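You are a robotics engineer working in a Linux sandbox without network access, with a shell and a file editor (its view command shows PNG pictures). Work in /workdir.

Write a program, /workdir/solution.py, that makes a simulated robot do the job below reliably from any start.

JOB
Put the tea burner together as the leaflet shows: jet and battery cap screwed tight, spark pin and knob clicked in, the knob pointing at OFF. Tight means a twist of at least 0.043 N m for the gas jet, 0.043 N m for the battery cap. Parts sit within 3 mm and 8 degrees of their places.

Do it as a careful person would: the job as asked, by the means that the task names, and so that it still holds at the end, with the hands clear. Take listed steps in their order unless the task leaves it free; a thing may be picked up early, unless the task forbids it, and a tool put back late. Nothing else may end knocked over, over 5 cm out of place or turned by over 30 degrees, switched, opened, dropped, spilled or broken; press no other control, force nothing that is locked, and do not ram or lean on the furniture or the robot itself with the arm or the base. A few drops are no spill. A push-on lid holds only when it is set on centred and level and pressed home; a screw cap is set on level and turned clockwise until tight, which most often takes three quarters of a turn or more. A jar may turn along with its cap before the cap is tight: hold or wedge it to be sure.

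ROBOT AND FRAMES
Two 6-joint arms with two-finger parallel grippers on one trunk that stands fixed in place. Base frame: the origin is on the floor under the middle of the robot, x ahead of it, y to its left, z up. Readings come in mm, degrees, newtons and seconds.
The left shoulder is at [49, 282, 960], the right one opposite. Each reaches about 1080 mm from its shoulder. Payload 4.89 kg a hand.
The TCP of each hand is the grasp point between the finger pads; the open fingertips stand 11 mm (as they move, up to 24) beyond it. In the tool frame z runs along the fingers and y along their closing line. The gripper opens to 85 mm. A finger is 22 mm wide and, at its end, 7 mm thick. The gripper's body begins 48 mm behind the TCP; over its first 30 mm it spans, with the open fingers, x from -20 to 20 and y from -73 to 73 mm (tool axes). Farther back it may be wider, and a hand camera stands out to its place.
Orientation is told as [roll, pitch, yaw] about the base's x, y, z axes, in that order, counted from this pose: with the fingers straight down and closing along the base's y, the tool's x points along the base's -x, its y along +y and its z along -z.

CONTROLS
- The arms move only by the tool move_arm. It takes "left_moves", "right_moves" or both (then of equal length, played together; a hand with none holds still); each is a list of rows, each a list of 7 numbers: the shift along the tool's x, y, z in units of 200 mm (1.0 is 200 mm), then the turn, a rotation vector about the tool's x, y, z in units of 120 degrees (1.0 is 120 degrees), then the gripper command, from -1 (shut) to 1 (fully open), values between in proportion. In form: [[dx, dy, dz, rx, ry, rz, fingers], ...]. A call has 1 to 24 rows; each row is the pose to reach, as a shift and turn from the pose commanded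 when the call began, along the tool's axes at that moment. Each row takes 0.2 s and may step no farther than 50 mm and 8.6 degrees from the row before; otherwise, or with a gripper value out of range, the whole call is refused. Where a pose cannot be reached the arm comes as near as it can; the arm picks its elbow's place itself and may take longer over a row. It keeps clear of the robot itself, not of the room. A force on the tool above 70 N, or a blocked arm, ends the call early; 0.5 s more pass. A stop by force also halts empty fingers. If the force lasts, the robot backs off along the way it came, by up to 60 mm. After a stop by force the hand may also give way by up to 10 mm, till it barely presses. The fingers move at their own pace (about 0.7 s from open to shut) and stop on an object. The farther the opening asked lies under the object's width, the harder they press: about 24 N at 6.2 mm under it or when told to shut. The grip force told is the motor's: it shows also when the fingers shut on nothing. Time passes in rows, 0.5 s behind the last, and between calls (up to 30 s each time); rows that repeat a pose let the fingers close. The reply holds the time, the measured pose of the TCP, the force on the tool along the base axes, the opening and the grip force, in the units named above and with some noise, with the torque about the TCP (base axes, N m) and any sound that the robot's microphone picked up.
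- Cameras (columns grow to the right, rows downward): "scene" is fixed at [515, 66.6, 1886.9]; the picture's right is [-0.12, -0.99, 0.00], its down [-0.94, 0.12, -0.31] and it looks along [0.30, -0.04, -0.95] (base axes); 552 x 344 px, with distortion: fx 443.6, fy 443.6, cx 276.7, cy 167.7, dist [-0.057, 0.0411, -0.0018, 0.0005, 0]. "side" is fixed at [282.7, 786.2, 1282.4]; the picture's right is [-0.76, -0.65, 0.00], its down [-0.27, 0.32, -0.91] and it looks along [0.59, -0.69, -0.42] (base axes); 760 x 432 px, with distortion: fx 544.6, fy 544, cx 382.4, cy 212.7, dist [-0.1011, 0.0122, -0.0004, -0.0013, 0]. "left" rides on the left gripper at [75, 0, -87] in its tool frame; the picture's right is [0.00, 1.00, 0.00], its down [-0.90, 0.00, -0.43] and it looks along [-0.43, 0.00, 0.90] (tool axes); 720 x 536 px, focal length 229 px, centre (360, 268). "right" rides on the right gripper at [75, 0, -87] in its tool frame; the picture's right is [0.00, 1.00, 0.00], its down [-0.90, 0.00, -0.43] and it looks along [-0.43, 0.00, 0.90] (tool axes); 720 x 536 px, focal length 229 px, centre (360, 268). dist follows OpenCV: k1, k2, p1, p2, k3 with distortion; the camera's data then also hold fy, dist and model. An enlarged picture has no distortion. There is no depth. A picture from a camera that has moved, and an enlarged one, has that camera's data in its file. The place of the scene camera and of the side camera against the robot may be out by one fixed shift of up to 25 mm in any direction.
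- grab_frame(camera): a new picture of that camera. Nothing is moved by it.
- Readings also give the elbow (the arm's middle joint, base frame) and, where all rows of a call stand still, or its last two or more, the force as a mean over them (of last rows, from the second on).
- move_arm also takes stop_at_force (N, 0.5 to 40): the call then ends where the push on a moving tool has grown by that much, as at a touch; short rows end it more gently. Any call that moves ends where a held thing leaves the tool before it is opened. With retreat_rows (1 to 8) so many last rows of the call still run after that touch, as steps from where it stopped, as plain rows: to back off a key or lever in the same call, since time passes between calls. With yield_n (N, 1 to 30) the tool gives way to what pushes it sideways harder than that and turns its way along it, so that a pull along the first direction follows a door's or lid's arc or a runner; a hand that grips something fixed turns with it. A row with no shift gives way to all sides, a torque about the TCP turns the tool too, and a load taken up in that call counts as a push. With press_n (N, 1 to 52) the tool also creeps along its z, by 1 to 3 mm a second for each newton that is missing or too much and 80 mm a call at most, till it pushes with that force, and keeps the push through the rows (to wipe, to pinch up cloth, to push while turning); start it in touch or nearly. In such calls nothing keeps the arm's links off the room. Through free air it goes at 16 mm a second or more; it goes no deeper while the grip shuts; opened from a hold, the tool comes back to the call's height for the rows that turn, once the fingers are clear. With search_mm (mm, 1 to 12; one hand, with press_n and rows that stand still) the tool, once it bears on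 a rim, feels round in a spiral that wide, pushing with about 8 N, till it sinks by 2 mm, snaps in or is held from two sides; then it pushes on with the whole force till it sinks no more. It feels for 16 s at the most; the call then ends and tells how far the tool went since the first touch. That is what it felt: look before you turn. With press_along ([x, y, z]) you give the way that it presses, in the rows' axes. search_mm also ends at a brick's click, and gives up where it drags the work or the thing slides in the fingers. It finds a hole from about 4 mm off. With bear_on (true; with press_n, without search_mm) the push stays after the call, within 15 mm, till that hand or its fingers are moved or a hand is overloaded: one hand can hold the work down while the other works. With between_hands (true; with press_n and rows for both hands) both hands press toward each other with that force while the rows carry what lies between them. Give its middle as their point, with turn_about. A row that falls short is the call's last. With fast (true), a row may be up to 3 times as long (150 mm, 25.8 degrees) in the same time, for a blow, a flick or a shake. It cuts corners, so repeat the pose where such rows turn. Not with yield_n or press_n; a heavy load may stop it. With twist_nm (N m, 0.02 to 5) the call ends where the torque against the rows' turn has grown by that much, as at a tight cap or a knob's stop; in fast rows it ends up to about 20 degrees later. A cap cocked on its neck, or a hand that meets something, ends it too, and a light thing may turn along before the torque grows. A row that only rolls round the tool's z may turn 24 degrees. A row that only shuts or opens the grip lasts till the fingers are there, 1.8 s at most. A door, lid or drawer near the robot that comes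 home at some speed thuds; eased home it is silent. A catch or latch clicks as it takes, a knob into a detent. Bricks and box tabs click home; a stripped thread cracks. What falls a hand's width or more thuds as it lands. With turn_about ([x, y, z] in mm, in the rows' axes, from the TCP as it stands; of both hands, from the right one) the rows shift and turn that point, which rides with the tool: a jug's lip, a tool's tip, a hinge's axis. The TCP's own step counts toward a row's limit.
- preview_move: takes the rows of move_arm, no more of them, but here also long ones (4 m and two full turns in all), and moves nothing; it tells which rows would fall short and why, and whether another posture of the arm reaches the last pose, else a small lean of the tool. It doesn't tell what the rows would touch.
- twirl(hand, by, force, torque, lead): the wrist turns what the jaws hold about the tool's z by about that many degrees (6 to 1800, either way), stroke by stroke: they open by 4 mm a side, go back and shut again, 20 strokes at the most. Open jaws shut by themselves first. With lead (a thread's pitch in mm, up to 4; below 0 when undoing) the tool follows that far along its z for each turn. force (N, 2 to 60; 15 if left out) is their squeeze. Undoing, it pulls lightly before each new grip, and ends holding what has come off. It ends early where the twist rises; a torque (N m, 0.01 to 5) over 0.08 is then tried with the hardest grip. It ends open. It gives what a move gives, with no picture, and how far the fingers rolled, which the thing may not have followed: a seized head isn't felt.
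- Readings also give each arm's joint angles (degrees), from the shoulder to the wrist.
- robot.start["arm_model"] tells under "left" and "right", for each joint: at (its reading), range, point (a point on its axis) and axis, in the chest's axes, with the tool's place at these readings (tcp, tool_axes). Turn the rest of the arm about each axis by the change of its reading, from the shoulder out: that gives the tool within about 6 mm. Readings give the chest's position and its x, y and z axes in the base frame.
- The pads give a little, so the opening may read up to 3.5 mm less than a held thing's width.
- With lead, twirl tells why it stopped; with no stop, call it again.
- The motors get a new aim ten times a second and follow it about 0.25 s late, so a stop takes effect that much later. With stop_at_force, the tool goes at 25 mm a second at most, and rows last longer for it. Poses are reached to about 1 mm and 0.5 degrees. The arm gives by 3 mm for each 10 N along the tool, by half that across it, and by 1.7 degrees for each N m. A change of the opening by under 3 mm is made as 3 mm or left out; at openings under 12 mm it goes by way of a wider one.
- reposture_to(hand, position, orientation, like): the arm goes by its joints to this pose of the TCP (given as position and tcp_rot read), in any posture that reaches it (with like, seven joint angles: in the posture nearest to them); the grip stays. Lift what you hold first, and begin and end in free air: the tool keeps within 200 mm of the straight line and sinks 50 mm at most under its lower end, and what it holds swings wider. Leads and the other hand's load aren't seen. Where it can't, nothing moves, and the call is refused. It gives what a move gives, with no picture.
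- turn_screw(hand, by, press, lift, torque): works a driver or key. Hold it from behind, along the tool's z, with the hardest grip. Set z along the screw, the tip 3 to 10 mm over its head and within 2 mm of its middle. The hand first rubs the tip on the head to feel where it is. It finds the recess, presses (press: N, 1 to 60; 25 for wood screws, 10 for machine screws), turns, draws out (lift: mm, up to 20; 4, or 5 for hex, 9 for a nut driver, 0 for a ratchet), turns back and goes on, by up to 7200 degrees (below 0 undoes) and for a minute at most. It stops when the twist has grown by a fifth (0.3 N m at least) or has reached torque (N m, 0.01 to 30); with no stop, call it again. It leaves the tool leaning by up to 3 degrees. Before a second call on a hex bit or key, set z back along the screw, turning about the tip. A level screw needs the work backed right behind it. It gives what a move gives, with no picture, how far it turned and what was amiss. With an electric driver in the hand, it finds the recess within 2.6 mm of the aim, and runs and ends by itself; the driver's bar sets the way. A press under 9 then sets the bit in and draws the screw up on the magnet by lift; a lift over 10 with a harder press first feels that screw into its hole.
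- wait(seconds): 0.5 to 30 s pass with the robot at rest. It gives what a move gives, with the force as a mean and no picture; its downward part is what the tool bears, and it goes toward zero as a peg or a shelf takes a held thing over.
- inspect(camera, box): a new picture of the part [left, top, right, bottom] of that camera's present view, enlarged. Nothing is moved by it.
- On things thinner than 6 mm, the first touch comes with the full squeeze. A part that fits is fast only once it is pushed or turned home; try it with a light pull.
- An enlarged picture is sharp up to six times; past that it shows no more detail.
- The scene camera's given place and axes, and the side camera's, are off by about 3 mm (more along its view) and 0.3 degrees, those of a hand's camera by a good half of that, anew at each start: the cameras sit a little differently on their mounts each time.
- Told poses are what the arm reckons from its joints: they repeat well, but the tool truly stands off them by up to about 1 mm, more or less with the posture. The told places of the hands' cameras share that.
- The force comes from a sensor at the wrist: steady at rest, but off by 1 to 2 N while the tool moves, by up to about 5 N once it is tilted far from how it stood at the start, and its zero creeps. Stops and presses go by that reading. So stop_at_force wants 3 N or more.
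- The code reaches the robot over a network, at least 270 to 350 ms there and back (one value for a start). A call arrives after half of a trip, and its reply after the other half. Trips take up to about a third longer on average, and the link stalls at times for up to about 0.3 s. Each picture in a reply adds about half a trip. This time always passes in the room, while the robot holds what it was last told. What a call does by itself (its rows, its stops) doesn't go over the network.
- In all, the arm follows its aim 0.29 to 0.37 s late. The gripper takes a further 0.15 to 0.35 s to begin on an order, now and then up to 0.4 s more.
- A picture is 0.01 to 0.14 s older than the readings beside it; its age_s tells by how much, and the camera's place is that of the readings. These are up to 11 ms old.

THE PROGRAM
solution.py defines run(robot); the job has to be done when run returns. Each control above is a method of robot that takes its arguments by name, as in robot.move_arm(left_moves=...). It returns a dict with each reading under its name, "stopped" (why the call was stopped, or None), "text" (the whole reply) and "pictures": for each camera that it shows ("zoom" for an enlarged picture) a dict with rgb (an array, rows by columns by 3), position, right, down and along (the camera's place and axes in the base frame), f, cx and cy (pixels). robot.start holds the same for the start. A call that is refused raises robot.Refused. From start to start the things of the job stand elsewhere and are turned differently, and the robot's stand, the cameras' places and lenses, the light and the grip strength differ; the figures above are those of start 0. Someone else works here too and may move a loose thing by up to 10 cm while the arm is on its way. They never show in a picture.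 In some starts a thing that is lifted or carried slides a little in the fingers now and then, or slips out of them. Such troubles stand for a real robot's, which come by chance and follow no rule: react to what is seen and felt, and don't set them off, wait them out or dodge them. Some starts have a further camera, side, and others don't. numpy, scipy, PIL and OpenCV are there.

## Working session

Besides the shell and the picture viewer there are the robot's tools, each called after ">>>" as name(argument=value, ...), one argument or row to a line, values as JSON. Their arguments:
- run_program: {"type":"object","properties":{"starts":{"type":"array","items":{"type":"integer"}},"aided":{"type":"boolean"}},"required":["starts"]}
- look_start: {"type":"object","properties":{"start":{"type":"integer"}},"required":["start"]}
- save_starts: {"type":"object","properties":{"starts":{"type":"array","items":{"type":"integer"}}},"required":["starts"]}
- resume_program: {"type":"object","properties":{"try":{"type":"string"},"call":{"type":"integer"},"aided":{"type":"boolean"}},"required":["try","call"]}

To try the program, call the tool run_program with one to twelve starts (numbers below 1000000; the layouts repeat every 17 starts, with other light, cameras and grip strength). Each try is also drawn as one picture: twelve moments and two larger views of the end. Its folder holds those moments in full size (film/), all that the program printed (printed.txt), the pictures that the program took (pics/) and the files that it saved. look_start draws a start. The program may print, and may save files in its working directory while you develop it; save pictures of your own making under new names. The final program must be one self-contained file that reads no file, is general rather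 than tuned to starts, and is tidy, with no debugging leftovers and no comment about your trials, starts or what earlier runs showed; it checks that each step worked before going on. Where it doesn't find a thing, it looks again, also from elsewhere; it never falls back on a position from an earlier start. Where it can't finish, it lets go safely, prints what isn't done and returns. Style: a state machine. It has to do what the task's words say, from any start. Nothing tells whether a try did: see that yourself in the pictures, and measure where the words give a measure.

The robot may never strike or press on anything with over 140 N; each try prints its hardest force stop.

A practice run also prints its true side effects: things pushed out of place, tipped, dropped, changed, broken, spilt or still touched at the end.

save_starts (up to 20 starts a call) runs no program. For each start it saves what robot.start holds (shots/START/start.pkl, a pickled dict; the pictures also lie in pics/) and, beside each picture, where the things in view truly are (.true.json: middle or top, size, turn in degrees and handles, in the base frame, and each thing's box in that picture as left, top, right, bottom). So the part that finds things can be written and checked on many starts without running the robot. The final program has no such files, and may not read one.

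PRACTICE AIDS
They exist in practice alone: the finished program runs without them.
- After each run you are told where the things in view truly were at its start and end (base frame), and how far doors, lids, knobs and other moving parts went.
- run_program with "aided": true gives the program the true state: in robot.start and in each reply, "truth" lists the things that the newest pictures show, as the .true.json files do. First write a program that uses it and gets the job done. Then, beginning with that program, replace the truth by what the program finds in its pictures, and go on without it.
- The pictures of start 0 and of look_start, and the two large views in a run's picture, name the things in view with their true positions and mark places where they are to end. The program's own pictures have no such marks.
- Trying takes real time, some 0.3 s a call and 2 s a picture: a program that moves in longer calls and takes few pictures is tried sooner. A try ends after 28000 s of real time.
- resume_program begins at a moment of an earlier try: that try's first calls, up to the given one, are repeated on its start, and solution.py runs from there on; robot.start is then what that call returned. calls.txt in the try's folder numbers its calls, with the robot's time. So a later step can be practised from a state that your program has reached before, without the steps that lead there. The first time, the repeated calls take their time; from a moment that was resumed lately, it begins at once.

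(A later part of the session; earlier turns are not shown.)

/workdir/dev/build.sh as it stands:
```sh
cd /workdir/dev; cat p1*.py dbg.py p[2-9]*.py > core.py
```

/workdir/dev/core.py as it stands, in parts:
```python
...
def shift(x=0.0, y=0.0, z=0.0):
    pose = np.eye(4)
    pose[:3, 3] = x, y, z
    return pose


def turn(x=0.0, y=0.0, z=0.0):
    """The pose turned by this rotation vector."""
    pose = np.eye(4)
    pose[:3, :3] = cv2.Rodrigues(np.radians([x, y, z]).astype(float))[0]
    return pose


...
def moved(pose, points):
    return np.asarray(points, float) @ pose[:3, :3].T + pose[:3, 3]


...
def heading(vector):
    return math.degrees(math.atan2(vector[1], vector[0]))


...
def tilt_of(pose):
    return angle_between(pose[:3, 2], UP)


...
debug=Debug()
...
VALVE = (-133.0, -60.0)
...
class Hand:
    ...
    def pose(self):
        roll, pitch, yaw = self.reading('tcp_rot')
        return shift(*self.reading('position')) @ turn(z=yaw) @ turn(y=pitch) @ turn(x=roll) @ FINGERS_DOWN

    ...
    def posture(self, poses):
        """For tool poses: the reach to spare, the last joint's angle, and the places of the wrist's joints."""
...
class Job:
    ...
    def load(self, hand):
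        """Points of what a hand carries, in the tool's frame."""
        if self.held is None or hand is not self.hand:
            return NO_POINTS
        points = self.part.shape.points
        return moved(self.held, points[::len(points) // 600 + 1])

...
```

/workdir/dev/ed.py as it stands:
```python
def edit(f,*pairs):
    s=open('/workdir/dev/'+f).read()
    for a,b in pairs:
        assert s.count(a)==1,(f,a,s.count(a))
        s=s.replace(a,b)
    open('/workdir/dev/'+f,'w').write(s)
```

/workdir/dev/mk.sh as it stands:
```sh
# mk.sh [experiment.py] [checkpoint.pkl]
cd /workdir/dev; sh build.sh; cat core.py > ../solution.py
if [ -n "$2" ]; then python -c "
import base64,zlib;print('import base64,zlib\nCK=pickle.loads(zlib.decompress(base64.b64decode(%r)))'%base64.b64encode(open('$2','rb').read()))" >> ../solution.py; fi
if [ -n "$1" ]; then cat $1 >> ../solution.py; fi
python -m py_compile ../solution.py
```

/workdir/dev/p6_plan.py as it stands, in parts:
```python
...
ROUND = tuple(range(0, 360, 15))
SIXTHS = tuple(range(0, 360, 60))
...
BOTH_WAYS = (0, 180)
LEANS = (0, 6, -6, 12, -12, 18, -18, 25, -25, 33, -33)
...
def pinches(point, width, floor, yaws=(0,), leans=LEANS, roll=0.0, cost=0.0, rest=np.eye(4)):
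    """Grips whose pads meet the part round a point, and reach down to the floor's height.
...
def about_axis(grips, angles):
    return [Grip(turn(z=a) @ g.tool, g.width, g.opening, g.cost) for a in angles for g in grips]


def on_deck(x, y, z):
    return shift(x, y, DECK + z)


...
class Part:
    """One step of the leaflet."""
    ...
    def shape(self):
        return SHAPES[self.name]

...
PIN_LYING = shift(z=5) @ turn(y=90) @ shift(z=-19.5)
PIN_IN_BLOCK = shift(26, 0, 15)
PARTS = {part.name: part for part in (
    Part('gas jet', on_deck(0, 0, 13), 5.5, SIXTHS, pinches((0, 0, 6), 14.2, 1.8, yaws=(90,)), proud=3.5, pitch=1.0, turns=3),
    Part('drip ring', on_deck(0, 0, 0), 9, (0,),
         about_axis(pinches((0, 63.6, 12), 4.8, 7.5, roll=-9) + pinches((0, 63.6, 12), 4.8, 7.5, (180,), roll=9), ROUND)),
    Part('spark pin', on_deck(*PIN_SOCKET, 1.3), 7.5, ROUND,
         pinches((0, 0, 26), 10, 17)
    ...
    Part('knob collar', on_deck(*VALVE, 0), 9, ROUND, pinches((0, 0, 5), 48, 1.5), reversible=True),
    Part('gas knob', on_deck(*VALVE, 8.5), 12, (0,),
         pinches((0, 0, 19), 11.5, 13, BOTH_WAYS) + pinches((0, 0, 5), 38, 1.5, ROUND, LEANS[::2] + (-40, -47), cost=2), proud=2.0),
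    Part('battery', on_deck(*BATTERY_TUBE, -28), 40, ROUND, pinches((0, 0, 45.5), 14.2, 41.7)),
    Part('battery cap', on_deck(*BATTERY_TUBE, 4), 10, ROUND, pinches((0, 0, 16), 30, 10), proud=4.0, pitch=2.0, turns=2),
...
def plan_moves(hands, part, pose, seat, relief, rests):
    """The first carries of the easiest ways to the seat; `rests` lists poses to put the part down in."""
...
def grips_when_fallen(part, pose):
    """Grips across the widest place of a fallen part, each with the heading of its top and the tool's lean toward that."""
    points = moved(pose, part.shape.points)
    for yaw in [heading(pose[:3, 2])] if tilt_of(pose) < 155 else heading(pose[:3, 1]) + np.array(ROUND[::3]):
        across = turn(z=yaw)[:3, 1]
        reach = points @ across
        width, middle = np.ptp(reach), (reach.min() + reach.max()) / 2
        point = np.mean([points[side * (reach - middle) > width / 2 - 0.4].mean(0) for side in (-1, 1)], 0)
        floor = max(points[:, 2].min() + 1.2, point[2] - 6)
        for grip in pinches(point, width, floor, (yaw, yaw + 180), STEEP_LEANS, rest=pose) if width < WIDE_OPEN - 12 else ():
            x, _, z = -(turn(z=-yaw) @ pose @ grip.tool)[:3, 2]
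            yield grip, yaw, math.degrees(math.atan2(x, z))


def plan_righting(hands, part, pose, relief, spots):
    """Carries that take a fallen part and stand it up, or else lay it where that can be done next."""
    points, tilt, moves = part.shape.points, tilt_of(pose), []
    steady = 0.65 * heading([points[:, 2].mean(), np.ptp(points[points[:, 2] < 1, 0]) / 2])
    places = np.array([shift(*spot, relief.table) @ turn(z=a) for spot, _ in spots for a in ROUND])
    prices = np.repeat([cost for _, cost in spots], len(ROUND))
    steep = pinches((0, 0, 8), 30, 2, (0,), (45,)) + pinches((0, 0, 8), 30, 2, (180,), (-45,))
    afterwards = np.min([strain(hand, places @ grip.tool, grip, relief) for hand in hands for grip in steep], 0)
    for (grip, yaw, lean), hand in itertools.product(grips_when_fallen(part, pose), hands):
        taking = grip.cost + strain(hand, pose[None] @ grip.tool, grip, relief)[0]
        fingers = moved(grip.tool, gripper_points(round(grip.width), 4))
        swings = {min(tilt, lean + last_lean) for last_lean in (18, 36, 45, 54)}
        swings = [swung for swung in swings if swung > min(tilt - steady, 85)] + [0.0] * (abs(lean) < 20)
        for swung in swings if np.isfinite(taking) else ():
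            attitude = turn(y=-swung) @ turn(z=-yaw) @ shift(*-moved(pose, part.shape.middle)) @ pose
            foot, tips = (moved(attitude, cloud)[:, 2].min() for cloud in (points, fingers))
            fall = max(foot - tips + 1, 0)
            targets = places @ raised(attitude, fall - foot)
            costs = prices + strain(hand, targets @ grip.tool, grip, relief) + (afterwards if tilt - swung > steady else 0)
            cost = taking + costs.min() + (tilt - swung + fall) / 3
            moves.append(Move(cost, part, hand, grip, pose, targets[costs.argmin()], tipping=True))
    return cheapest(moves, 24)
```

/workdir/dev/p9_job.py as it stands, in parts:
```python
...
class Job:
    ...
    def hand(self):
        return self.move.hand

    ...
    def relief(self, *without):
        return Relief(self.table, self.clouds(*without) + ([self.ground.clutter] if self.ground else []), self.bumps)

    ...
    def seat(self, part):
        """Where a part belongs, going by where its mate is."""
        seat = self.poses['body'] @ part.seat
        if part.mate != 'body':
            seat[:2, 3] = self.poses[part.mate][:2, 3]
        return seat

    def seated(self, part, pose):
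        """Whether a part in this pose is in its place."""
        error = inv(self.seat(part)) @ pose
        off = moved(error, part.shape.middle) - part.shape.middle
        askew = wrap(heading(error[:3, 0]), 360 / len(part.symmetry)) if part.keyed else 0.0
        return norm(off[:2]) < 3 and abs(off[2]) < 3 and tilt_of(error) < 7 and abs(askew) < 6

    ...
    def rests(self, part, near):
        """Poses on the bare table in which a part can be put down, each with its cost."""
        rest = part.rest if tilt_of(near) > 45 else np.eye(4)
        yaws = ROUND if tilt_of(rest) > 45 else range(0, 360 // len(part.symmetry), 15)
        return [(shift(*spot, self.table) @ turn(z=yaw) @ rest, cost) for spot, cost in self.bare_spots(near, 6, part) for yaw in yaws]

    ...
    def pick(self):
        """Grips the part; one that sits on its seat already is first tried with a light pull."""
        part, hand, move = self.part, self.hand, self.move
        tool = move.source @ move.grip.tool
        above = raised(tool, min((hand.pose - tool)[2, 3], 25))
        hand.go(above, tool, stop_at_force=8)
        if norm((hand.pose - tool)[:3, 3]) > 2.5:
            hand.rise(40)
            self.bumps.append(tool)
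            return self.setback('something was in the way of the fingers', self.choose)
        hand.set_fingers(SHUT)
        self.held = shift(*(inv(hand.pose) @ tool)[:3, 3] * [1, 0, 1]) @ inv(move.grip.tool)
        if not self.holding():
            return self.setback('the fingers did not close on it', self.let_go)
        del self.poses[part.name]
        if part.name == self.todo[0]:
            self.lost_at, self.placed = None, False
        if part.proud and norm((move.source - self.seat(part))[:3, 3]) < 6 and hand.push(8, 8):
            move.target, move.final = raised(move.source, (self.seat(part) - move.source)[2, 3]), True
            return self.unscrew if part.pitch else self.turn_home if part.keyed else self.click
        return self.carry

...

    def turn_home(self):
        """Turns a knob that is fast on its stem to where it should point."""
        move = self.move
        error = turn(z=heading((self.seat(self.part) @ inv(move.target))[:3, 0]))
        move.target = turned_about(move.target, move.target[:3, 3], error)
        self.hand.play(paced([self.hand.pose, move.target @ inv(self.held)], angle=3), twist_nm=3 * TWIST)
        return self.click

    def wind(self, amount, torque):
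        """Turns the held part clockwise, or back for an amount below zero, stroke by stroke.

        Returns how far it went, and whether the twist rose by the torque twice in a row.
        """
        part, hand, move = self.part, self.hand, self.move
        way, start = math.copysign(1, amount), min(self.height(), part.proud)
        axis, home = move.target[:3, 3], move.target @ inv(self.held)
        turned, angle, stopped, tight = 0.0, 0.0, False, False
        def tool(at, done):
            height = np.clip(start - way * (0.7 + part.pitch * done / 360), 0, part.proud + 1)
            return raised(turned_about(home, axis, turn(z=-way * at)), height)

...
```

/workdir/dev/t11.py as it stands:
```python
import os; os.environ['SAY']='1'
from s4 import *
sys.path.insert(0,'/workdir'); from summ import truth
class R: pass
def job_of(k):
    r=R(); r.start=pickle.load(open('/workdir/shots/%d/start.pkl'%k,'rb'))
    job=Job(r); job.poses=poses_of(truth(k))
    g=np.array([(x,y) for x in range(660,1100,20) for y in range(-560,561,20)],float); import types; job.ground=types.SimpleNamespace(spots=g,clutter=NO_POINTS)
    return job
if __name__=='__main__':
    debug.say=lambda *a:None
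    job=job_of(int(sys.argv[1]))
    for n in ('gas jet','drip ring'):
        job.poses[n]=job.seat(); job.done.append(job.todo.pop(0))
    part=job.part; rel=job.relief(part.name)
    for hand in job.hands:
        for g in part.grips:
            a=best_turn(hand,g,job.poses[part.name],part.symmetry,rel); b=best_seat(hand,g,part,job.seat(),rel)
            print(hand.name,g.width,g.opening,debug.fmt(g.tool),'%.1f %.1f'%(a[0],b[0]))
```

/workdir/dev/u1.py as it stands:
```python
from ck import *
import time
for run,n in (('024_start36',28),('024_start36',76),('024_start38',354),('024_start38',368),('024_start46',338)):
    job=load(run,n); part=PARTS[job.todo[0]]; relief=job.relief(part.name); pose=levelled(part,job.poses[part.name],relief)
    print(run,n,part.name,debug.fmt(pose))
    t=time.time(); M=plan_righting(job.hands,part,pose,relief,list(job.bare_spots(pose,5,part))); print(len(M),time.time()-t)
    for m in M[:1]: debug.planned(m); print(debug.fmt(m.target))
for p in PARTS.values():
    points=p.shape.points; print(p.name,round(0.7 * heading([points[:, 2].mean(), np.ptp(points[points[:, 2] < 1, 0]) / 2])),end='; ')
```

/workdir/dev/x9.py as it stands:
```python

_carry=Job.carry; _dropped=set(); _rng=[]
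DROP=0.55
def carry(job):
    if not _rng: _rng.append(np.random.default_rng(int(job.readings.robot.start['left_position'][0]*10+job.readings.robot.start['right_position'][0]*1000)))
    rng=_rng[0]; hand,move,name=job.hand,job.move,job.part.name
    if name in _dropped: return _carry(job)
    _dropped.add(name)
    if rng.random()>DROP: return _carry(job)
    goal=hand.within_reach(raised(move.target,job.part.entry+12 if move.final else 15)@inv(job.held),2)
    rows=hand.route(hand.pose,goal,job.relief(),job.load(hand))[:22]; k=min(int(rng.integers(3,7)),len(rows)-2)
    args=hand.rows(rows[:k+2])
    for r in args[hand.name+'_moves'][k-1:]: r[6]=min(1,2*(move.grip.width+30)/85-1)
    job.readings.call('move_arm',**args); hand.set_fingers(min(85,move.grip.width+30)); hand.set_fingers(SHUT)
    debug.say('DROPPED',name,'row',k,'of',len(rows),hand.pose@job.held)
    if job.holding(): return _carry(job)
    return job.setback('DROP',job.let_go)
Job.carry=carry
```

```bash
cd /workdir/dev; cat > u3.py <<'E'
from t11 import *
debug.say=lambda *a:None
for k in range(17):
    job=job_of(k)
    while job.todo[0]!='gas knob':
        n=job.todo.pop(0); job.poses[n]=job.seat(PARTS[n]); job.done.append(n)
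    part=PARTS['gas knob']; pose=job.poses[part.name]
    M=plan_moves(job.hands,part,pose,job.seat(part),job.relief(part.name),job.rests(part,pose)); m=M[0]
    dd=lambda p:'%d/%d/%d'%(180-tilt_of(p),*m.hand.posture(p)[:2])
    print(k,round(m.cost,1),m.hand.name[0],'F' if m.final else 'via',m.grip.width,round(heading(m.grip.tool[:3,1])),dd(m.source@m.grip.tool),dd(m.target@m.grip.tool),end=' | ')
E
python u3.py; echo; python - <<'E'
from ed import edit
edit('p6_plan.py',
("""pinches((0, 0, 19), 11.5, 13, BOTH_WAYS) + pinches((0, 0, 5), 38, 1.5, ROUND, LEANS[::2] + (-40, -47), cost=2), proud=2.0),""",
"""pinches((0, 0, 19), 11.5, 13, BOTH_WAYS) + pinches((0, 0, 5), 38, 1.5, OFF_CORNERS, LEANS[::2] + (-40, -47), cost=2),
         proud=2.0),"""),
("PIN_IN_BLOCK = shift(26, 0, 15)\n","PIN_IN_BLOCK = shift(26, 0, 15)\nOFF_CORNERS = [a for a in ROUND if not 0 < abs(a % 180 - 90) < 45]  # grips that leave the knob's bar unturned\n"),
("""    \"\"\"Grips across the widest place of a fallen part, each with the heading of its top and the tool's lean toward that.\"\"\"
    points = moved(pose, part.shape.points)
    for yaw in [heading(pose[:3, 2])] if tilt_of(pose) < 155 else heading(pose[:3, 1]) + np.array(ROUND[::3]):
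        across = turn(z=yaw)[:3, 1]
        reach = points @ across
""","""    \"\"\"Grips at the widest place of a fallen part, each with the heading of its top and the tool's lean toward that.\"\"\"
    points = moved(pose, part.shape.points)
    tops = [heading(pose[:3, 2])] if tilt_of(pose) < 155 else heading(pose[:3, 1]) + np.array(SIXTHS)
    for top, yaw in [(top, top) for top in tops] + [(tops[0], tops[0] + 90)]:
        reach = points @ turn(z=yaw)[:3, 1]
"""),
("""            x, _, z = -(turn(z=-yaw) @ pose @ grip.tool)[:3, 2]
            yield grip, yaw, math.degrees(math.atan2(x, z))""","""            x, _, z = -(turn(z=-top) @ pose @ grip.tool)[:3, 2]
            yield grip, top, heading([z, x])"""),
("for (grip, yaw, lean), hand in itertools","for (grip, top, lean), hand in itertools"),
("turn(y=-swung) @ turn(z=-yaw) @","turn(y=-swung) @ turn(z=-top) @"))
s=open('p9_job.py').read()
a=s.index('    def turn_home'); b=s.index('    def wind(')
open('p9_job.py','w').write(s[:a]+s[b:])
edit('p9_job.py',("return self.unscrew if part.pitch else self.turn_home if part.keyed else self.click","return self.unscrew if part.pitch else self.click"),
("tilt_of(error) < 7 and abs(askew) < 6","tilt_of(error) < 8 and abs(askew) < 8"))
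E
sh build.sh; python u3.py; echo; sed -i "s/for run,n in (/for run,n in (('028_start55',27),/" u1.py; python u1.py | grep -v "^gas jet" | cut -c1-190 | grep PLAN
```

```text
0 0.4 l F 11.5 90 0/68/-84 0/78/-21 | 1 16.7 l via 38 -60 25/29/23 25/51/100 | 2 3.2 l F 38 15 12/31/75 12/163/54 | 3 2.9 l F 38 150 6/33/77 6/81/-82 | 4 8.8 l F 38 30 33/8/10 33/146/33 | 5 12.3 l via 11.5 -90 12/32/0 12/152/89 | 6 3.6 l F 11.5 90 18/14/-38 18/92/-27 | 7 4.1 l F 38 -60 12/31/42 12/30/128 | 8 5.2 l F 38 30 18/8/19 18/116/27 | 9 0.5 l F 11.5 90 0/74/88 0/76/-20 | 10 3.8 l F 38 15 18/40/4 18/83/46 | 11 15.4 l F 38 135 40/12/12 40/17/-90 | 12 3.0 l F 38 0 12/28/-6 12/76/67 | 13 0.9 l F 11.5 90 12/26/-15 12/118/-24 | 14 20.5 l via 11.5 -90 33/19/31 33/27/-61 | 15 10.1 l F 38 120 33/21/38 33/53/-66 | 16 1.8 l F 11.5 90 12/21/-47 12/71/-33 | 
0 0.4 l F 11.5 90 0/68/-84 0/78/-21 | 1 16.7 l via 38 -60 25/29/23 25/51/100 | 2 4.1 l F 38 0 6/14/88 6/138/68 | 3 3.2 l F 38 135 6/26/92 6/88/-67 | 4 17.7 l F 38 0 47/15/37 47/126/67 | 5 12.3 l via 11.5 -90 12/32/0 12/152/89 | 6 3.6 l F 11.5 90 18/14/-38 18/92/-27 | 7 4.1 l F 38 -60 12/31/42 12/30/128 | 8 5.8 l F 38 45 18/9/4 18/120/12 | 9 0.5 l F 11.5 90 0/74/88 0/76/-20 | 10 3.9 l F 38 0 18/39/20 18/69/62 | 11 15.4 l F 38 135 40/12/12 40/17/-90 | 12 3.0 l F 38 0 12/28/-6 12/76/67 | 13 0.9 l F 11.5 90 12/26/-15 12/118/-24 | 14 20.5 l via 11.5 -90 33/19/31 33/27/-61 | 15 10.1 l F 38 120 33/21/38 33/53/-66 | 16 1.8 l F 11.5 90 12/21/-47 12/71/-33 | 
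 27  87.0 PLAN gas jet 38.70 right VIA w 11.57 27.57 pick [796.9 -219.3 767.6 | yaw 111.2 tilt 162.0] spare 151 roll 67 place [844.6 -377.3 767.6 | yaw -150.0 tilt 162.0] spare 68 roll -32
 28  94.3 PLAN gas jet 17.70 right VIA w 16.40 32.40 pick [662.8 -138.0 767.8 | yaw -144.2 tilt 162.0] spare 182 roll -19 place [664.1 -144.3 766.0 | yaw -165.0 tilt 135.0] spare 399 roll -2
 76 272.8 PLAN gas jet 36.00 left VIA w 12.11 28.11 pick [872.8 98.4 837.0 | yaw -99.3 tilt 180.0] spare 44 roll -93 place [780.0 340.1 767.0 | yaw -150.0 tilt 180.0] spare 203 roll -25
354 906.3 PLAN battery cap 46.00 left VIA w 31.31 47.31 pick [839.3 109.3 773.7 | yaw 146.7 tilt 144.0] spare 211 roll 20 place [840.1 320.7 764.0 | yaw -90.0 tilt 126.0] spare 135 roll -62
368 944.4 PLAN battery cap 16.60 left VIA w 30.00 46.00 pick [900.0 134.3 775.3 | yaw 90.8 tilt 162.0] spare 9 roll 73 place [892.1 153.7 770.3 | yaw 120.0 tilt 135.0] spare 160 roll 52
338 921.2 PLAN battery 11.60 left VIA w 14.19 30.19 pick [641.7 -5.2 767.4 | yaw -176.7 tilt 144.0] spare 298 roll -29 place [700.5 240.0 772.2 | yaw 180.0 tilt 126.0] spare 30 roll -1
```

```bash
cd /workdir/dev; python - <<'E'
from ed import edit
edit('p6_plan.py',("OFF_CORNERS = [a for a in ROUND if not 0 < abs(a % 180 - 90) < 45]","OFF_CORNERS = [a for a in range(0, 360, 9) if not 0 < abs(a % 180 - 90) < 35]"))
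E
sh build.sh; time python u3.py; sh mk.sh x9.py
```

```text
0 0.4 l F 11.5 90 0/68/-84 0/78/-21 | 1 16.0 l via 38 -63 25/27/26 25/45/103 | 2 4.1 l F 38 0 6/14/88 6/138/68 | 3 2.9 l F 38 144 6/30/83 6/84/-76 | 4 17.7 l F 38 0 47/15/37 47/126/67 | 5 12.3 l via 11.5 -90 12/32/0 12/152/89 | 6 3.6 l F 11.5 90 18/14/-38 18/92/-27 | 7 4.3 l F 38 -45 12/36/26 12/44/114 | 8 5.1 l F 38 36 18/9/13 18/118/21 | 9 0.5 l F 11.5 90 0/74/88 0/76/-20 | 10 3.9 l F 38 0 18/39/20 18/69/62 | 11 14.3 l F 38 126 40/9/21 40/43/-79 | 12 3.0 l F 38 0 12/28/-6 12/76/67 | 13 0.9 l F 11.5 90 12/26/-15 12/118/-24 | 14 20.5 l via 11.5 -90 33/19/31 33/27/-61 | 15 10.0 l F 38 126 33/26/32 33/40/-73 | 16 1.8 l F 11.5 90 12/21/-47 12/71/-33 | 
real	0m17.248s
user	0m19.913s
sys	0m0.291s
```

```bash
cd /workdir/dev; python - <<'E'
from ed import edit
edit('p6_plan.py',
("OFF_CORNERS = [a for a in range(0, 360, 9) if not 0 < abs(a % 180 - 90) < 35]  # grips that leave the knob's bar unturned\n",""),
("""    Part('gas knob', on_deck(*VALVE, 8.5), 12, (0,),
         pinches((0, 0, 19), 11.5, 13, BOTH_WAYS) + pinches((0, 0, 5), 38, 1.5, OFF_CORNERS, LEANS[::2] + (-40, -47), cost=2),
         proud=2.0),""","""    Part('gas knob', on_deck(*VALVE, 8.5), 12, (0,), knob_grips(), proud=2.0),"""),
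('''def on_deck(x, y, z):''','''def knob_grips():
    """Across the knob's bar, or round its skirt where the pads miss the bar's corners, which would turn it."""
    grips = pinches((0, 0, 19), 11.5, 13, BOTH_WAYS)
    for yaws, cost in (((0, 15, 30, 45, 90, 135, 150, 165), 2), ((59, 121), 6)):
        grips += about_axis(pinches((0, 0, 5), 38, 1.5, yaws, LEANS[::2] + (-40, -47), cost=cost), BOTH_WAYS)
    return grips


def on_deck(x, y, z):'''))
E
sh build.sh; python u3.py; sh mk.sh x9.py
```

```text
0 0.4 l F 11.5 90 0/68/-84 0/78/-21 | 1 16.7 l via 38 -60 25/29/23 25/51/100 | 2 4.1 l F 38 0 6/14/88 6/138/68 | 3 3.2 l F 38 135 6/26/92 6/88/-67 | 4 12.8 l F 38 31 33/8/9 33/147/32 | 5 12.3 l via 11.5 -90 12/32/0 12/152/89 | 6 3.6 l F 11.5 90 18/14/-38 18/92/-27 | 7 4.1 l F 38 -60 12/31/42 12/30/128 | 8 5.8 l F 38 45 18/9/4 18/120/12 | 9 0.5 l F 11.5 90 0/74/88 0/76/-20 | 10 3.9 l F 38 0 18/39/20 18/69/62 | 11 15.4 l F 38 135 40/12/12 40/17/-90 | 12 3.0 l F 38 0 12/28/-6 12/76/67 | 13 0.9 l F 11.5 90 12/26/-15 12/118/-24 | 14 20.5 l via 11.5 -90 33/19/31 33/27/-61 | 15 10.1 l F 38 120 33/21/38 33/53/-66 | 16 1.8 l F 11.5 90 12/21/-47 12/71/-33 | 
```

>>> run_program(
  starts=[55,59,62,65],
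  aided=true,
)

```text
start 55: the program ran to its end; ended at 578 s after 120 calls; force stops 0; side effects: none; picture: runs/029_start55/film.png
truly, at the start (base frame, mm): tea burner body middle [876.0, -74.0, 785.0], turned -92.0 degrees; drip ring middle [974.0, -521.0, 748.0], turned 70.0 degrees; burner cup middle [956.0, -364.0, 756.0], turned 106.0 degrees; flame ring middle [744.0, -331.0, 748.0], turned 17.0 degrees; burner cap middle [854.0, -265.0, 746.0], turned -88.0 degrees; pan support middle [960.0, 335.0, 772.0], turned 55.0 degrees; tea pan trivet middle [768.0, 324.0, 750.0], turned 173.0 degrees; knob collar middle [714.0, -420.0, 744.0], turned 141.0 degrees; battery middle [744.0, 77.0, 765.0], turned 66.0 degrees; gas jet middle [792.0, -238.0, 746.0], turned -129.0 degrees; spark pin middle [784.0, 131.0, 745.0], turned -113.0 degrees; gas knob middle [1063.0, 151.0, 753.0], turned -48.0 degrees; battery cap middle [924.0, 152.0, 752.0], turned 8.0 degrees; parts block middle [767.0, 167.0, 751.0], turned -99.0 degrees
truly, at the end (base frame, mm): tea burner body middle [876.0, -74.0, 785.0], turned -92.0 degrees; drip ring middle [974.0, -521.0, 748.0], turned 70.0 degrees; burner cup middle [956.0, -364.0, 756.0], turned 106.0 degrees; flame ring middle [744.0, -331.0, 748.0], turned 17.0 degrees; burner cap middle [854.0, -286.0, 746.0], turned -118.0 degrees; pan support middle [960.0, 335.0, 772.0], turned 55.0 degrees; tea pan trivet middle [768.0, 324.0, 750.0], turned 173.0 degrees; knob collar middle [714.0, -420.0, 744.0], turned 141.0 degrees; battery middle [744.0, 77.0, 765.0], turned 66.0 degrees; gas jet middle [809.0, -208.0, 746.0], turned -97.0 degrees; spark pin middle [784.0, 131.0, 745.0],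 turned -113.0 degrees; gas knob middle [1063.0, 151.0, 753.0], turned -48.0 degrees; battery cap middle [924.0, 152.0, 752.0], turned 8.0 degrees
Stopped at the gas jet: no grip on it is free. Not done: gas jet, drip ring, spark pin, burner cup, flame ring, burner cap, pan support, trivet, knob collar, gas knob, battery, battery cap.
VERDICT ['-', '-', '-', '-', '-', '-', '-', '-', '-', '-', '-', '-'] setbacks 16 jet: DROP / 28 jet: no grip on is fr / 37 jet: no grip on is fr / 46 jet: no grip on is fr / 55 jet: no grip on is fr / 64 jet: no grip on is fr / 73 jet: no grip on is fr / 82 jet: no grip on is fr / 91 jet: no grip on is fr / 100 jet: no grip on is fr / 109 jet: no grip on is fr / 118 jet: no grip on is fr

start 59: the program ran to its end; ended at 1024 s after 416 calls; force stops 0; side effects: none; picture: runs/029_start59/film.png
truly, at the start (base frame, mm): tea burner body middle [855.0, -52.0, 785.0], turned -86.0 degrees; drip ring middle [775.0, -433.0, 748.0], turned 172.0 degrees; burner cup middle [972.0, -324.0, 756.0], turned 150.0 degrees; flame ring middle [921.0, -420.0, 748.0], turned 39.0 degrees; burner cap middle [810.0, -249.0, 746.0], turned -72.0 degrees; pan support middle [1074.0, 327.0, 772.0], turned 179.0 degrees; tea pan trivet middle [807.0, 308.0, 750.0], turned 111.0 degrees; knob collar middle [715.0, -306.0, 744.0], turned -154.0 degrees; battery middle [663.0, -22.0, 765.0], turned 58.0 degrees; gas jet middle [655.0, -306.0, 746.0], turned 168.0 degrees; spark pin middle [788.0, 123.0, 745.0], turned 142.0 degrees; gas knob middle [1008.0, 140.0, 753.0], turned -58.0 degrees; battery cap middle [866.0, 151.0, 752.0], turned -100.0 degrees; parts block middle [720.0, 140.0, 751.0], turned -94.0 degrees
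truly, at the end (base frame, mm): tea burner body middle [855.0, -52.0, 785.0], turned -86.0 degrees; drip ring middle [876.0, -51.0, 818.0], turned -86.0 degrees; burner cup middle [877.0, -51.0, 830.0], turned 168.0 degrees; flame ring middle [877.0, -51.0, 848.0], turned 78.0 degrees; burner cap middle [876.0, -51.0, 856.0], turned 85.0 degrees; pan support middle [877.0, -50.0, 842.0], turned -176.0 degrees; tea pan trivet middle [877.0, -51.0, 877.0], turned 94.0 degrees; knob collar middle [748.0, -119.0, 814.0], turned -135.0 degrees; battery middle [740.0, 6.0, 807.0], turned -139.0 degrees; gas jet middle [877.0, -51.0, 829.0], turned -116.0 degrees; spark pin middle [913.0, -48.0, 831.0], turned 37.0 degrees; gas knob middle [748.0, -119.0, 832.0], turned -87.0 degrees; battery cap middle [740.0, 6.0, 826.0], turned 72.0 degrees
The tea burner is put together.
VERDICT ok setbacks 84 pin: DROP / 141 ring: DROP / 173 cap: DROP / 220 support: DROP / 281 knob: DROP / 314 battery: DROP / 375 cap: DROP

start 62: the program ran to its end; ended at 1046 s after 398 calls; force stops 0; side effects: none; picture: runs/029_start62/film.png
truly, at the start (base frame, mm): tea burner body middle [845.0, -99.0, 785.0], turned -87.0 degrees; drip ring middle [901.0, -468.0, 748.0], turned 85.0 degrees; burner cup middle [746.0, -293.0, 756.0], turned -15.0 degrees; flame ring middle [725.0, -478.0, 748.0], turned -28.0 degrees; burner cap middle [885.0, -307.0, 746.0], turned -88.0 degrees; pan support middle [863.0, 255.0, 772.0], turned 3.0 degrees; tea pan trivet middle [682.0, 225.0, 750.0], turned -123.0 degrees; knob collar middle [709.0, -571.0, 744.0], turned -168.0 degrees; battery middle [712.0, 110.0, 765.0], turned -10.0 degrees; gas jet middle [754.0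, -379.0, 746.0], turned 147.0 degrees; spark pin middle [737.0, 111.0, 745.0], turned 75.0 degrees; gas knob middle [1049.0, 66.0, 753.0], turned -161.0 degrees; battery cap middle [822.0, 108.0, 752.0], turned -134.0 degrees; parts block middle [705.0, 78.0, 751.0], turned -93.0 degrees
truly, at the end (base frame, mm): tea burner body middle [844.0, -99.0, 785.0], turned -88.0 degrees; drip ring middle [866.0, -98.0, 818.0], turned -89.0 degrees; burner cup middle [867.0, -98.0, 830.0], turned 135.0 degrees; flame ring middle [867.0, -98.0, 848.0], turned 4.0 degrees; burner cap middle [867.0, -98.0, 856.0], turned -71.0 degrees; pan support middle [866.0, -98.0, 842.0], turned 2.0 degrees; tea pan trivet middle [865.0, -97.0, 877.0], turned -178.0 degrees; knob collar middle [735.0, -163.0, 814.0], turned -114.0 degrees; battery middle [731.0, -38.0, 807.0], turned -23.0 degrees; gas jet middle [866.0, -98.0, 829.0], turned 17.0 degrees; spark pin middle [902.0, -97.0, 830.0], turned 169.0 degrees; gas knob middle [735.0, -163.0, 832.0], turned -87.0 degrees; battery cap middle [731.0, -38.0, 826.0], turned 63.0 degrees
The tea burner is put together.
VERDICT ok setbacks 16 jet: DROP / 70 ring: DROP / 101 pin: no grip on is fr / 108 pin: DROP / 116 pin: no grip on is fr / 170 cup: DROP / 229 support: DROP / 262 trivet: DROP / 296 collar: DROP / 357 cap: DROP

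start 65: the program ran to its end; ended at 942 s after 365 calls; force stops 0; side effects: none; picture: runs/029_start65/film.png
truly, at the start (base frame, mm): tea burner body middle [859.0, -174.0, 785.0], turned -89.0 degrees; drip ring middle [1018.0, -501.0, 748.0], turned -138.0 degrees; burner cup middle [816.0, -350.0, 756.0], turned -134.0 degrees; flame ring middle [692.0, -495.0, 748.0], turned -143.0 degrees; burner cap middle [829.0, -445.0, 746.0], turned -94.0 degrees; pan support middle [927.0, 235.0, 772.0], turned -82.0 degrees; tea pan trivet middle [697.0, 191.0, 750.0], turned -93.0 degrees; knob collar middle [794.0, -564.0, 744.0], turned -28.0 degrees; battery middle [681.0, -25.0, 765.0], turned 43.0 degrees; gas jet middle [692.0, -424.0, 746.0], turned 103.0 degrees; spark pin middle [852.0, 57.0, 745.0], turned 158.0 degrees; gas knob middle [984.0, -13.0, 753.0], turned 41.0 degrees; battery cap middle [871.0, -10.0, 752.0], turned -176.0 degrees; parts block middle [799.0, 79.0, 751.0], turned -106.0 degrees
truly, at the end (base frame, mm): tea burner body middle [859.0, -175.0, 785.0], turned -89.0 degrees; drip ring middle [880.0, -174.0, 818.0], turned -91.0 degrees; burner cup middle [881.0, -174.0, 830.0], turned -96.0 degrees; flame ring middle [881.0, -174.0, 848.0], turned -141.0 degrees; burner cap middle [881.0, -173.0, 856.0], turned -111.0 degrees; pan support middle [882.0, -173.0, 842.0], turned -89.0 degrees; tea pan trivet middle [882.0, -174.0, 877.0], turned -179.0 degrees; knob collar middle [749.0, -237.0, 814.0], turned -8.0 degrees; battery middle [746.0, -112.0, 807.0], turned 44.0 degrees; gas jet middle [881.0, -174.0, 829.0], turned -104.0 degrees; gas knob middle [750.0, -237.0, 832.0], turned -89.0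 degrees; battery cap middle [747.0, -112.0, 826.0], turned 53.0 degrees
The tea burner is put together.
VERDICT ['spark pin [ 0.3 -0.   1.7] yaw 0 tilt 2'] setbacks 56 ring: not seen in its  / 76 pin: no grip on is fr / 122 ring: DROP / 154 cap: DROP / 185 support: slipped out of t / 217 trivet: DROP / 250 collar: DROP / 323 cap: DROP
```

```bash
cd /workdir/dev; python lg.py 029_start65 45 103 | grep -v SURVEY | cut -c1-200; python lg.py 029_start65 92 101 -v | grep " > " | cut -c1-220; echo; python lg.py 029_start55 20 28 | grep -v SURVEY | cut -c1-200; grep -h -A3 "PRESSED" ../runs/02[0-9]*/log.txt | grep PRESSED | awk '{print $5,$6}' | tr '\n' ';'
```

```text
46 SEEN drip ring [1018.8 -500.6 739.9 y -48.1 t 0.0] 0.70 moved [-2.6 0.7 0.0] turn [0.0 0.0 0.1]
50 HELD drip ring [881.2 -174.3 831.4 y 1.5 t 4.9] 0.22 moved [1.4 -0.1 0.2] turn [0.3 -4.9 -0.2]
50 SLID drip ring [880.1 -175.1 828.0 y 1.1 t 2.1] 0.56 moved [0.3 -1.0 -3.1] turn [-1.9 0.1 -0.6]
51 WIDE body [880.8 -173.5 740.4 y 1.6 t 0.0] 0.54 moved [-0.0 -0.1 0.5] turn [0.0 0.0 0.1]
51 MATE body [880.9 -173.4 740.2 y 1.6 t 0.0] 0.68 moved [0.1 0.1 0.3] turn [0.0 0.0 0.0]
53 LOWERED True height 0.40 off [0.8 -0.7]
56 CHECK drip ring [883.0 -172.9 813.5 y -2.3 t 5.6] 0.67 moved [2.1 0.5 3.7] turn [1.1 -5.5 -3.9]
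56 SETBACK drip ring it was not seen in its place -> search
60 MADE OUT drip ring [882.7 -173.0 814.2 y -2.0 t 4.7] 0.53 moved [1.8 0.4 4.4] turn [0.4 -4.7 -3.6]
61 WIDE body [880.8 -173.3 740.3 y 1.7 t 0.0] 0.56 moved [-0.1 0.1 0.4] turn [0.0 0.0 0.1]
62 PLAN drip ring 1.20 right final w 4.80 20.80 pick [895.1 -238.2 846.9 y -166.9 t 170.6] spare 81 roll -12 place [900.0 -237.2 841.7 y -163.3 t 171.0] spare 53 roll -16
64 SEEN drip ring [882.1 -173.4 814.2 y -1.7 t 4.7] 0.58 moved [-0.5 -0.4 0.0] turn [-0.0 -0.0 0.2]
68 HELD drip ring [882.0 -173.6 827.0 y 1.0 t 3.4] 0.44 moved [0.5 -0.0 -2.9] turn [-2.5 -1.8 -0.6]
68 SLID drip ring [881.6 -174.6 826.8 y 2.2 t 2.6] 0.66 moved [0.2 -1.1 -3.1] turn [-1.3 -1.8 0.6]
69 WIDE body [880.8 -173.6 740.2 y 1.5 t 0.0] 0.61 moved [0.0 -0.3 0.3] turn [0.0 0.0 -0.2]
69 MATE body [881.0 -173.3 739.9 y 1.6 t 0.0] 0.72 moved [0.2 0.3 0.1] turn [0.0 0.0 0.0]
71 LOWERED True height -0.79 off [0.6 0.2]
74 CHECK drip ring [881.9 -173.2 808.4 y 1.6 t 0.1] 0.65 moved [0.9 0.1 -1.5] turn [-0.0 -0.1 0.0]
76 PLAN block -13.20 left VIA w 50 66 pick [798.3 77.9 773.7 y 164.3 t 180.0] spare 112 roll 0 place [763.3 86.5 773.7 y 164.3 t 180.0] spare 147 roll 0
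76 SETBACK spark pin no grip on it is free -> approach
78 SEEN block [798.4 78.7 739.9 y -15.9 t 0.0] 0.91 moved [0.1 0.8 0.0] turn [0.0 0.0 -0.2]
78 NEIGHBOUR spark pin [845.4 38.8 744.9 y 68.9 t 90.0] 0.00 moved [0.0 0.0 0.0] turn [0.0 0.0 0.0]
83 LOWERED True height 0.20 off [0.4 -0.3]
85 SETBACK spark pin it had to be gripped anew -> choose
86 PLAN spark pin 18.80 left final w 10 18 pick [856.0 66.3 767.3 y -111.1 t 144.0] spare 49 roll -71 place [910.6 -150.8 840.6 y 106.6 t 126.0] spare 23 roll 41
88 SEEN spark pin [844.6 38.7 744.9 y 68.0 t 90.0] 0.89 moved [-0.8 -0.1 0.0] turn [0.0 0.0 -1.0]
93 HELD spark pin [917.6 -172.6 830.9 y -73.4 t 0.3] 0.76 moved [0.2 0.4 -0.1] turn [0.2 -0.3 0.4]
94 WIDE body [881.3 -174.5 739.9 y 1.6 t 0.0] 0.57 moved [0.3 -1.2 0.1] turn [0.0 0.0 0.0]
94 MATE body [881.5 -174.7 739.8 y 1.3 t 0.0] 0.80 moved [0.1 -0.2 -0.1] turn [0.0 0.0 -0.2]
96 LOWERED True height 6.11 off [0.2 -0.6]
97 > l 18 {stop_at_force: 20} [911.4 -152.6 835.6] [0.2 -54.9 -74.6] F [0.9 -1.1 7.0] T [0.39 0.09 0.03] w 9.90 27.10 heard: snap | stopped in row 18 : touchs line as far along as the tool got
97 PRESSED height -5.10 snap
100 CHECK spark pin [916.9 -173.3 810.9 y -73.7 t 1.2] 0.83 moved [-0.5 0.6 -0.3] turn [1.0 0.6 -0.0]
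102 PLAN burner cup 0.20 right final w 58 74 pick [816.8 -349.7 779.6 y 120.0 t 180.0] spare 165 roll 55 place [881.5 -174.7 852.6 y -178.7 t 180.0] spare 58 roll 6
92 > l 1  [911.3 -151.5 860.8] [-0.4 -53.8 -73.4] F [0.8 -0.4 3.3] T [0.39 0.13 -0.01] w 9.60 26.60
95 > l 1  [911.1 -151.5 853.7] [-0.2 -54.3 -73.6] F [1.0 -0.9 3.3] T [0.43 0.14 -0.02] w 9.60 27.00
96 > l 13 {stop_at_force: 5} [911.5 -153.3 847.2] [-0.4 -53.9 -73.9] F [1.6 -0.9 3.5] T [0.3 0.13 -0.06] w 9.60 26.00 stopped in row 7 : touchs line as far along as the tool got
97 > l 18 {stop_at_force: 20} [911.4 -152.6 835.6] [0.2 -54.9 -74.6] F [0.9 -1.1 7.0] T [0.39 0.09 0.03] w 9.90 27.10 heard: snap | stopped in row 18 : touchs line as far along as the tool got
98 > l 1  [911.2 -152.9 835.7] [-0.3 -53.9 -73.7] F [0.9 -0.9 5.6] T [0.36 0.2 -0.15] w 17.70 0.10
99 > l 2  [911.5 -153.1 880.0] [-0.3 -53.8 -73.7] F [1.0 -0.9 2.6] T [0.34 0.12 -0.05] w 18.00 0.10
101 > l 16 {fast: True} [422.6 601.2 998.7] [-0.5 0.2 29.8] F [-0.2 0.1 -0.4] T [0.0 -0.04 0.01] w 85.20 0.20

22 LEAD gas jet [810.8 -206.9 740.5 y 146.6 t 8.0]
27 MADE OUT gas jet [809.3 -207.8 739.5 y 142.8 t 0.0] 0.76 moved [-1.6 -0.9 -1.0] turn [-3.8 7.0 -4.0]
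28 PLAN burner cap 6.00 right VIA w 54 70 pick [854.3 -264.2 767.1 y -150.0 t 180.0] spare 117 roll -28 place [854.3 -285.8 767.1 y 180.0 t 180.0] spare 120 roll 0
28 SETBACK gas jet no grip on it is free -> approach
-1.26 snap;-0.07 snap;-5.80 snap;0.40 snap;-0.25 snap;0.37 snap;-7.07 snap;-0.51 snap;-0.88 snap;-0.14 snap;-0.77 snap;-0.19 snap;-1.16 snap;-0.51 snap;0.20 snap;0.58 snap;0.08 snap;-0.11 snap;0.48 snap;1.68 snap;0.06 snap;0.16 snap;-0.44 snap;-0.22 snap;-0.47 snap;0.09 snap;-2.65 snap;-3.68 snap;-0.03 snap;-3.76 snap;-1.03 snap;-0.40 snap;-0.81 snap;-0.18 snap;0.27 snap;0.51 snap;-0.07 snap;0.43 snap;0.04 snap;0.24 snap;0.37 snap;0.61 snap;0.19 snap;0.34 snap;0.68 snap;0.84 snap;-1.31 snap;-0.33 snap;0.09 snap;1.22 snap;-5.10 snap;1.12 snap;
```

```bash
cd /workdir/dev; python - <<'E'
import pickle,glob
for run in sorted(glob.glob('/workdir/runs/02[1-9]*')):
    out=[];last=None
    for f in sorted(glob.glob(run+'/view_*.pkl')):
        t=pickle.load(open(f,'rb'))['truth'].get('spark pin')
        if t and 805<t['foot_top_z'][0]<816:
            k=(t['foot_top_z'],t['tilt'])
            if k!=last: out.append('%s:%d/%d t%d'%(f[-7:-4],*k[0],k[1]))
            last=k
    if out: print(run[14:],' '.join(out[:6]))
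E
```

```text
021_start20 111:811/850 t1 149:811/850 t0
021_start22 100:811/850 t0
022_start42 082:811/850 t1 122:811/850 t0
022_start44 081:811/850 t0
023_start28 082:811/850 t1 220:811/850 t0
023_start29 071:811/850 t1
023_start30 083:811/850 t0
023_start32 085:811/850 t0
023_start33 083:811/850 t1 150:811/850 t0
023_start35 094:811/850 t1 108:811/850 t0
023_start43 093:811/850 t0
023_start48 081:811/850 t0
024_start38 121:811/850 t0
024_start40 141:811/850 t1
024_start46 099:811/850 t3 319:811/850 t2
026_start46 342:811/850 t2
027_start40 155:811/850 t1
028_start53 124:811/850 t2 283:811/850 t1
028_start57 113:811/850 t1 352:811/850 t0
028_start63 120:811/850 t0
029_start59 119:811/850 t1 245:811/850 t0
029_start62 161:811/850 t0
029_start65 100:811/850 t1 190:813/853 t5 203:813/853 t4 301:813/853 t3 363:813/852 t2
```

```bash
cd /workdir/dev; python lg.py 029_start65 178 212 -v | grep -v "SURVEY\|^1[89][0-9] [a-z]* *[a-z]* \[\|preview" | cut -c1-230 | head -40; python - <<'E'
import pickle,glob
last={}
for f in sorted(glob.glob('/workdir/runs/029_start65/view_*.pkl')):
    n=int(f[-7:-4]); T=pickle.load(open(f,'rb'))['truth']
    for k in ('spark pin','drip ring','burner cup','pan support'):
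        t=T.get(k); v=t and (t['centre'],t['tilt'],t['yaw'])
        if n>95 and n<215 and v!=last.get(k): print(n,k,v)
        last[k]=v
E
```

```text
178 CHECK burner cap [883.0 -173.2 848.7 y 1.6 t 0.3] 0.88 moved [1.2 0.1 -1.1] turn [0.0 -0.3 -0.0]
179 > r 11 {fast: True} [419.1 -598.8 999.9] [0.1 -0.1 -29.9] F [0.7 -0.2 0.6] T [0.04 0.12 -0.01] w 84.90 0.00
180 PLAN pan support 4.60 left final w 5 21 pick [865.9 280.0 806.2 y 143.4 t 168.0] spare 150 roll 37 place [826.7 -122.0 876.7 y 136.6 t 168.0] spare 24 roll 16
181 > l 10 {fast: True} [865.5 279.8 844.5] [-0.1 -11.6 -36.7] F [0.0 0.6 0.7] T [-0.08 0.01 0.0] w 21.10 0.10
182 SEEN pan support [927.1 235.2 739.9 y 8.5 t 0.0] 0.66 moved [1.3 -0.3 0.0] turn [0.0 0.0 0.1]
183 > l 1 {stop_at_force: 8} [867.0 279.4 806.7] [0.2 -12.3 -36.7] F [-0.5 0.1 1.0] T [0.01 -0.07 0.05] w 21.10 0.00
184 > l 1  [867.0 279.4 806.8] [0.2 -12.3 -36.7] F [0.4 0.0 0.6] T [0.01 -0.01 0.08] w 4.70 25.20
185 > l 16  [828.0 -123.6 905.1] [0.3 -12.6 -43.3] F [-3.4 0.8 12.8] T [0.11 -0.05 0.03] w 14.30 23.30
185 SETBACK pan support it slipped out of the fingers -> let_go
186 > l 1  [828.0 -123.8 901.6] [0.0 -12.3 -43.4] F [0.6 0.1 1.3] T [0.0 0.04 0.02] w 21.70 0.20
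187 > l 2  [829.0 -122.2 940.0] [0.1 -12.3 -43.4] F [0.0 0.6 -1.1] T [-0.01 -0.02 0.01] w 21.70 0.70
188 > l 8 {fast: True} [779.4 250.0 1165.7] [0.0 -9.8 0.2] F [-0.3 -0.7 -0.3] T [0.09 -0.07 0.02] w 85.20 0.00
189 > r 9 {fast: True} [780.8 -250.8 1165.4] [-0.1 -10.0 0.0] F [0.1 -0.8 -0.3] T [0.11 -0.01 0.0] w 84.90 0.00
191 LEAD pan support [862.9 -37.9 781.8 y -80.3 t 37.0]
192 > l 9 {fast: True} [419.4 599.5 1000.3] [-0.1 0.1 29.9] F [0.3 0.3 -0.2] T [-0.02 0.02 0.01] w 85.20 0.00
193 > r 6 {fast: True} [845.5 -26.6 920.3] [0.0 -10.0 -22.0] F [0.1 -0.9 0.8] T [0.14 0.01 0.02] w 84.90 0.10
195 > r 7 {fast: True} [854.7 -23.0 909.3] [0.1 -10.1 58.0] F [0.9 -0.9 0.1] T [0.1 0.13 0.02] w 84.90 0.20
196 MADE OUT pan support [861.8 -38.1 783.6 y 7.0 t 37.7] 0.43 moved [-1.1 -0.1 1.8] turn [-3.0 55.0 71.3]
197 PLAN pan support 5.50 right final w 45.50 61.50 pick [810.1 36.0 824.0 y -125.5 t 154.1] spare 33 roll -27 place [834.9 -134.3 888.8 y -133.4 t 162.0] spare 152 roll -37
198 > r 4 {fast: True} [810.3 36.5 857.8] [-23.0 11.9 54.5] F [-0.2 -0.6 1.1] T [0.14 0.01 0.03] w 62.00 0.00
199 SEEN pan support [861.4 -37.9 783.6 y 100.2 t 37.7] 0.50 moved [-0.4 0.1 0.0] turn [-2.0 55.2 71.4]
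199 NEIGHBOUR battery cap [870.4 -9.1 739.9 y 0.0 t 0.0] 0.57 moved [-1.1 -0.4 0.0] turn [0.0 0.0 0.0]
199 NEIGHBOUR block [763.8 86.5 739.9 y -15.5 t 0.0] 0.61 moved [0.3 0.9 0.0] turn [0.0 0.0 -0.0]
199 NEIGHBOUR gas knob [984.6 -10.6 739.9 y -44.2 t 0.0] 0.36 moved [0.7 1.3 0.0] turn [0.0 0.0 0.8]
200 > r 1 {stop_at_force: 8} [809.2 35.6 823.2] [-22.9 12.4 54.5] F [-0.1 0.0 1.1] T [0.05 0.03 -0.01] w 62.00 0.10
201 > r 1  [809.4 35.6 823.7] [-22.8 12.3 54.5] F [0.3 -0.2 1.4] T [0.13 0.04 0.01] w 46.80 27.10
202 > r 11  [835.2 -133.5 905.5] [-0.3 -17.9 46.9] F [0.5 -1.4 -2.9] T [0.31 0.18 0.06] w 46.80 26.60
203 HELD pan support [883.0 -169.8 827.7 y 1.5 t 3.1] 0.53 moved [1.5 2.8 -0.3] turn [2.5 -1.9 -0.2]
204 WIDE body [880.6 -173.0 740.1 y 1.5 t 0.0] 0.54 moved [-0.4 0.2 0.2] turn [0.0 0.0 -0.1]
204 MATE body [881.1 -173.1 740.0 y 1.5 t 0.0] 0.58 moved [0.6 -0.0 0.1] turn [0.0 0.0 -0.0]
205 > r 1  [836.2 -134.2 898.7] [-0.4 -15.0 46.9] F [0.7 -1.3 -2.9] T [0.29 0.21 0.06] w 46.80 26.70
206 > r 12 {stop_at_force: 5} [836.3 -133.7 889.7] [-0.4 -15.1 46.9] F [0.1 -1.7 -1.2] T [0.3 0.13 0.05] w 46.80 27.10 stopped in row 9 : touchs line as far along as the tool got
206 LOWERED True height 1.39 off [0.5 0.1]
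207 > r 1  [836.4 -133.5 889.8] [-0.3 -14.6 46.9] F [0.5 -1.3 -0.3] T [0.18 0.05 0.04] w 61.70 0.00
208 > r 2  [836.8 -133.6 933.9] [-0.3 -14.6 46.9] F [0.2 -1.0 -0.5] T [0.15 0.03 0.02] w 61.70 0.00
209 CHECK pan support [882.3 -172.4 809.7 y 1.7 t 0.7] 0.56 moved [1.1 0.7 -0.7] turn [0.6 -0.2 0.2]
210 PLAN trivet 1.00 right final w 4.60 20.60 pick [696.1 161.0 775.5 y -93.0 t 174.0] spare 82 roll -54 place [850.1 -173.9 903.0 y -178.5 t 174.0] spare 103 roll 6
211 > r 7 {fast: True} [696.3 161.7 805.8] [-0.1 -6.1 87.1] F [0.6 -0.8 -0.3] T [0.11 0.1 0.03] w 20.10 0.00
212 SEEN trivet [696.6 191.5 739.9 y 87.1 t 0.0] 0.54 moved [-1.2 -0.6 0.0] turn [0.0 0.0 0.1]
212 NEIGHBOUR block [764.1 87.7 739.9 y -15.5 t 0.0] 0.71 moved [0.3 1.1 0.0] turn [0.0 0.0 0.0]
100 spark pin ([917.0, -173.0, 831.0], 1, 96.0)
100 drip ring ([882.0, -174.0, 818.0], 0, -88.0)
108 burner cup ([881.0, -175.0, 853.0], 0, -73.0)
114 burner cup ([882.0, -174.0, 830.0], 0, -72.0)
190 spark pin ([917.0, -175.0, 833.0], 5, 95.0)
190 drip ring ([880.0, -174.0, 818.0], 0, -91.0)
190 burner cup ([881.0, -174.0, 830.0], 0, -96.0)
190 pan support ([861.0, -20.0, 807.0], 38, -80.0)
203 spark pin ([917.0, -175.0, 833.0], 4, 95.0)
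203 pan support ([882.0, -172.0, 858.0], 2, -89.0)
209 pan support ([882.0, -173.0, 842.0], 0, -89.0)
```

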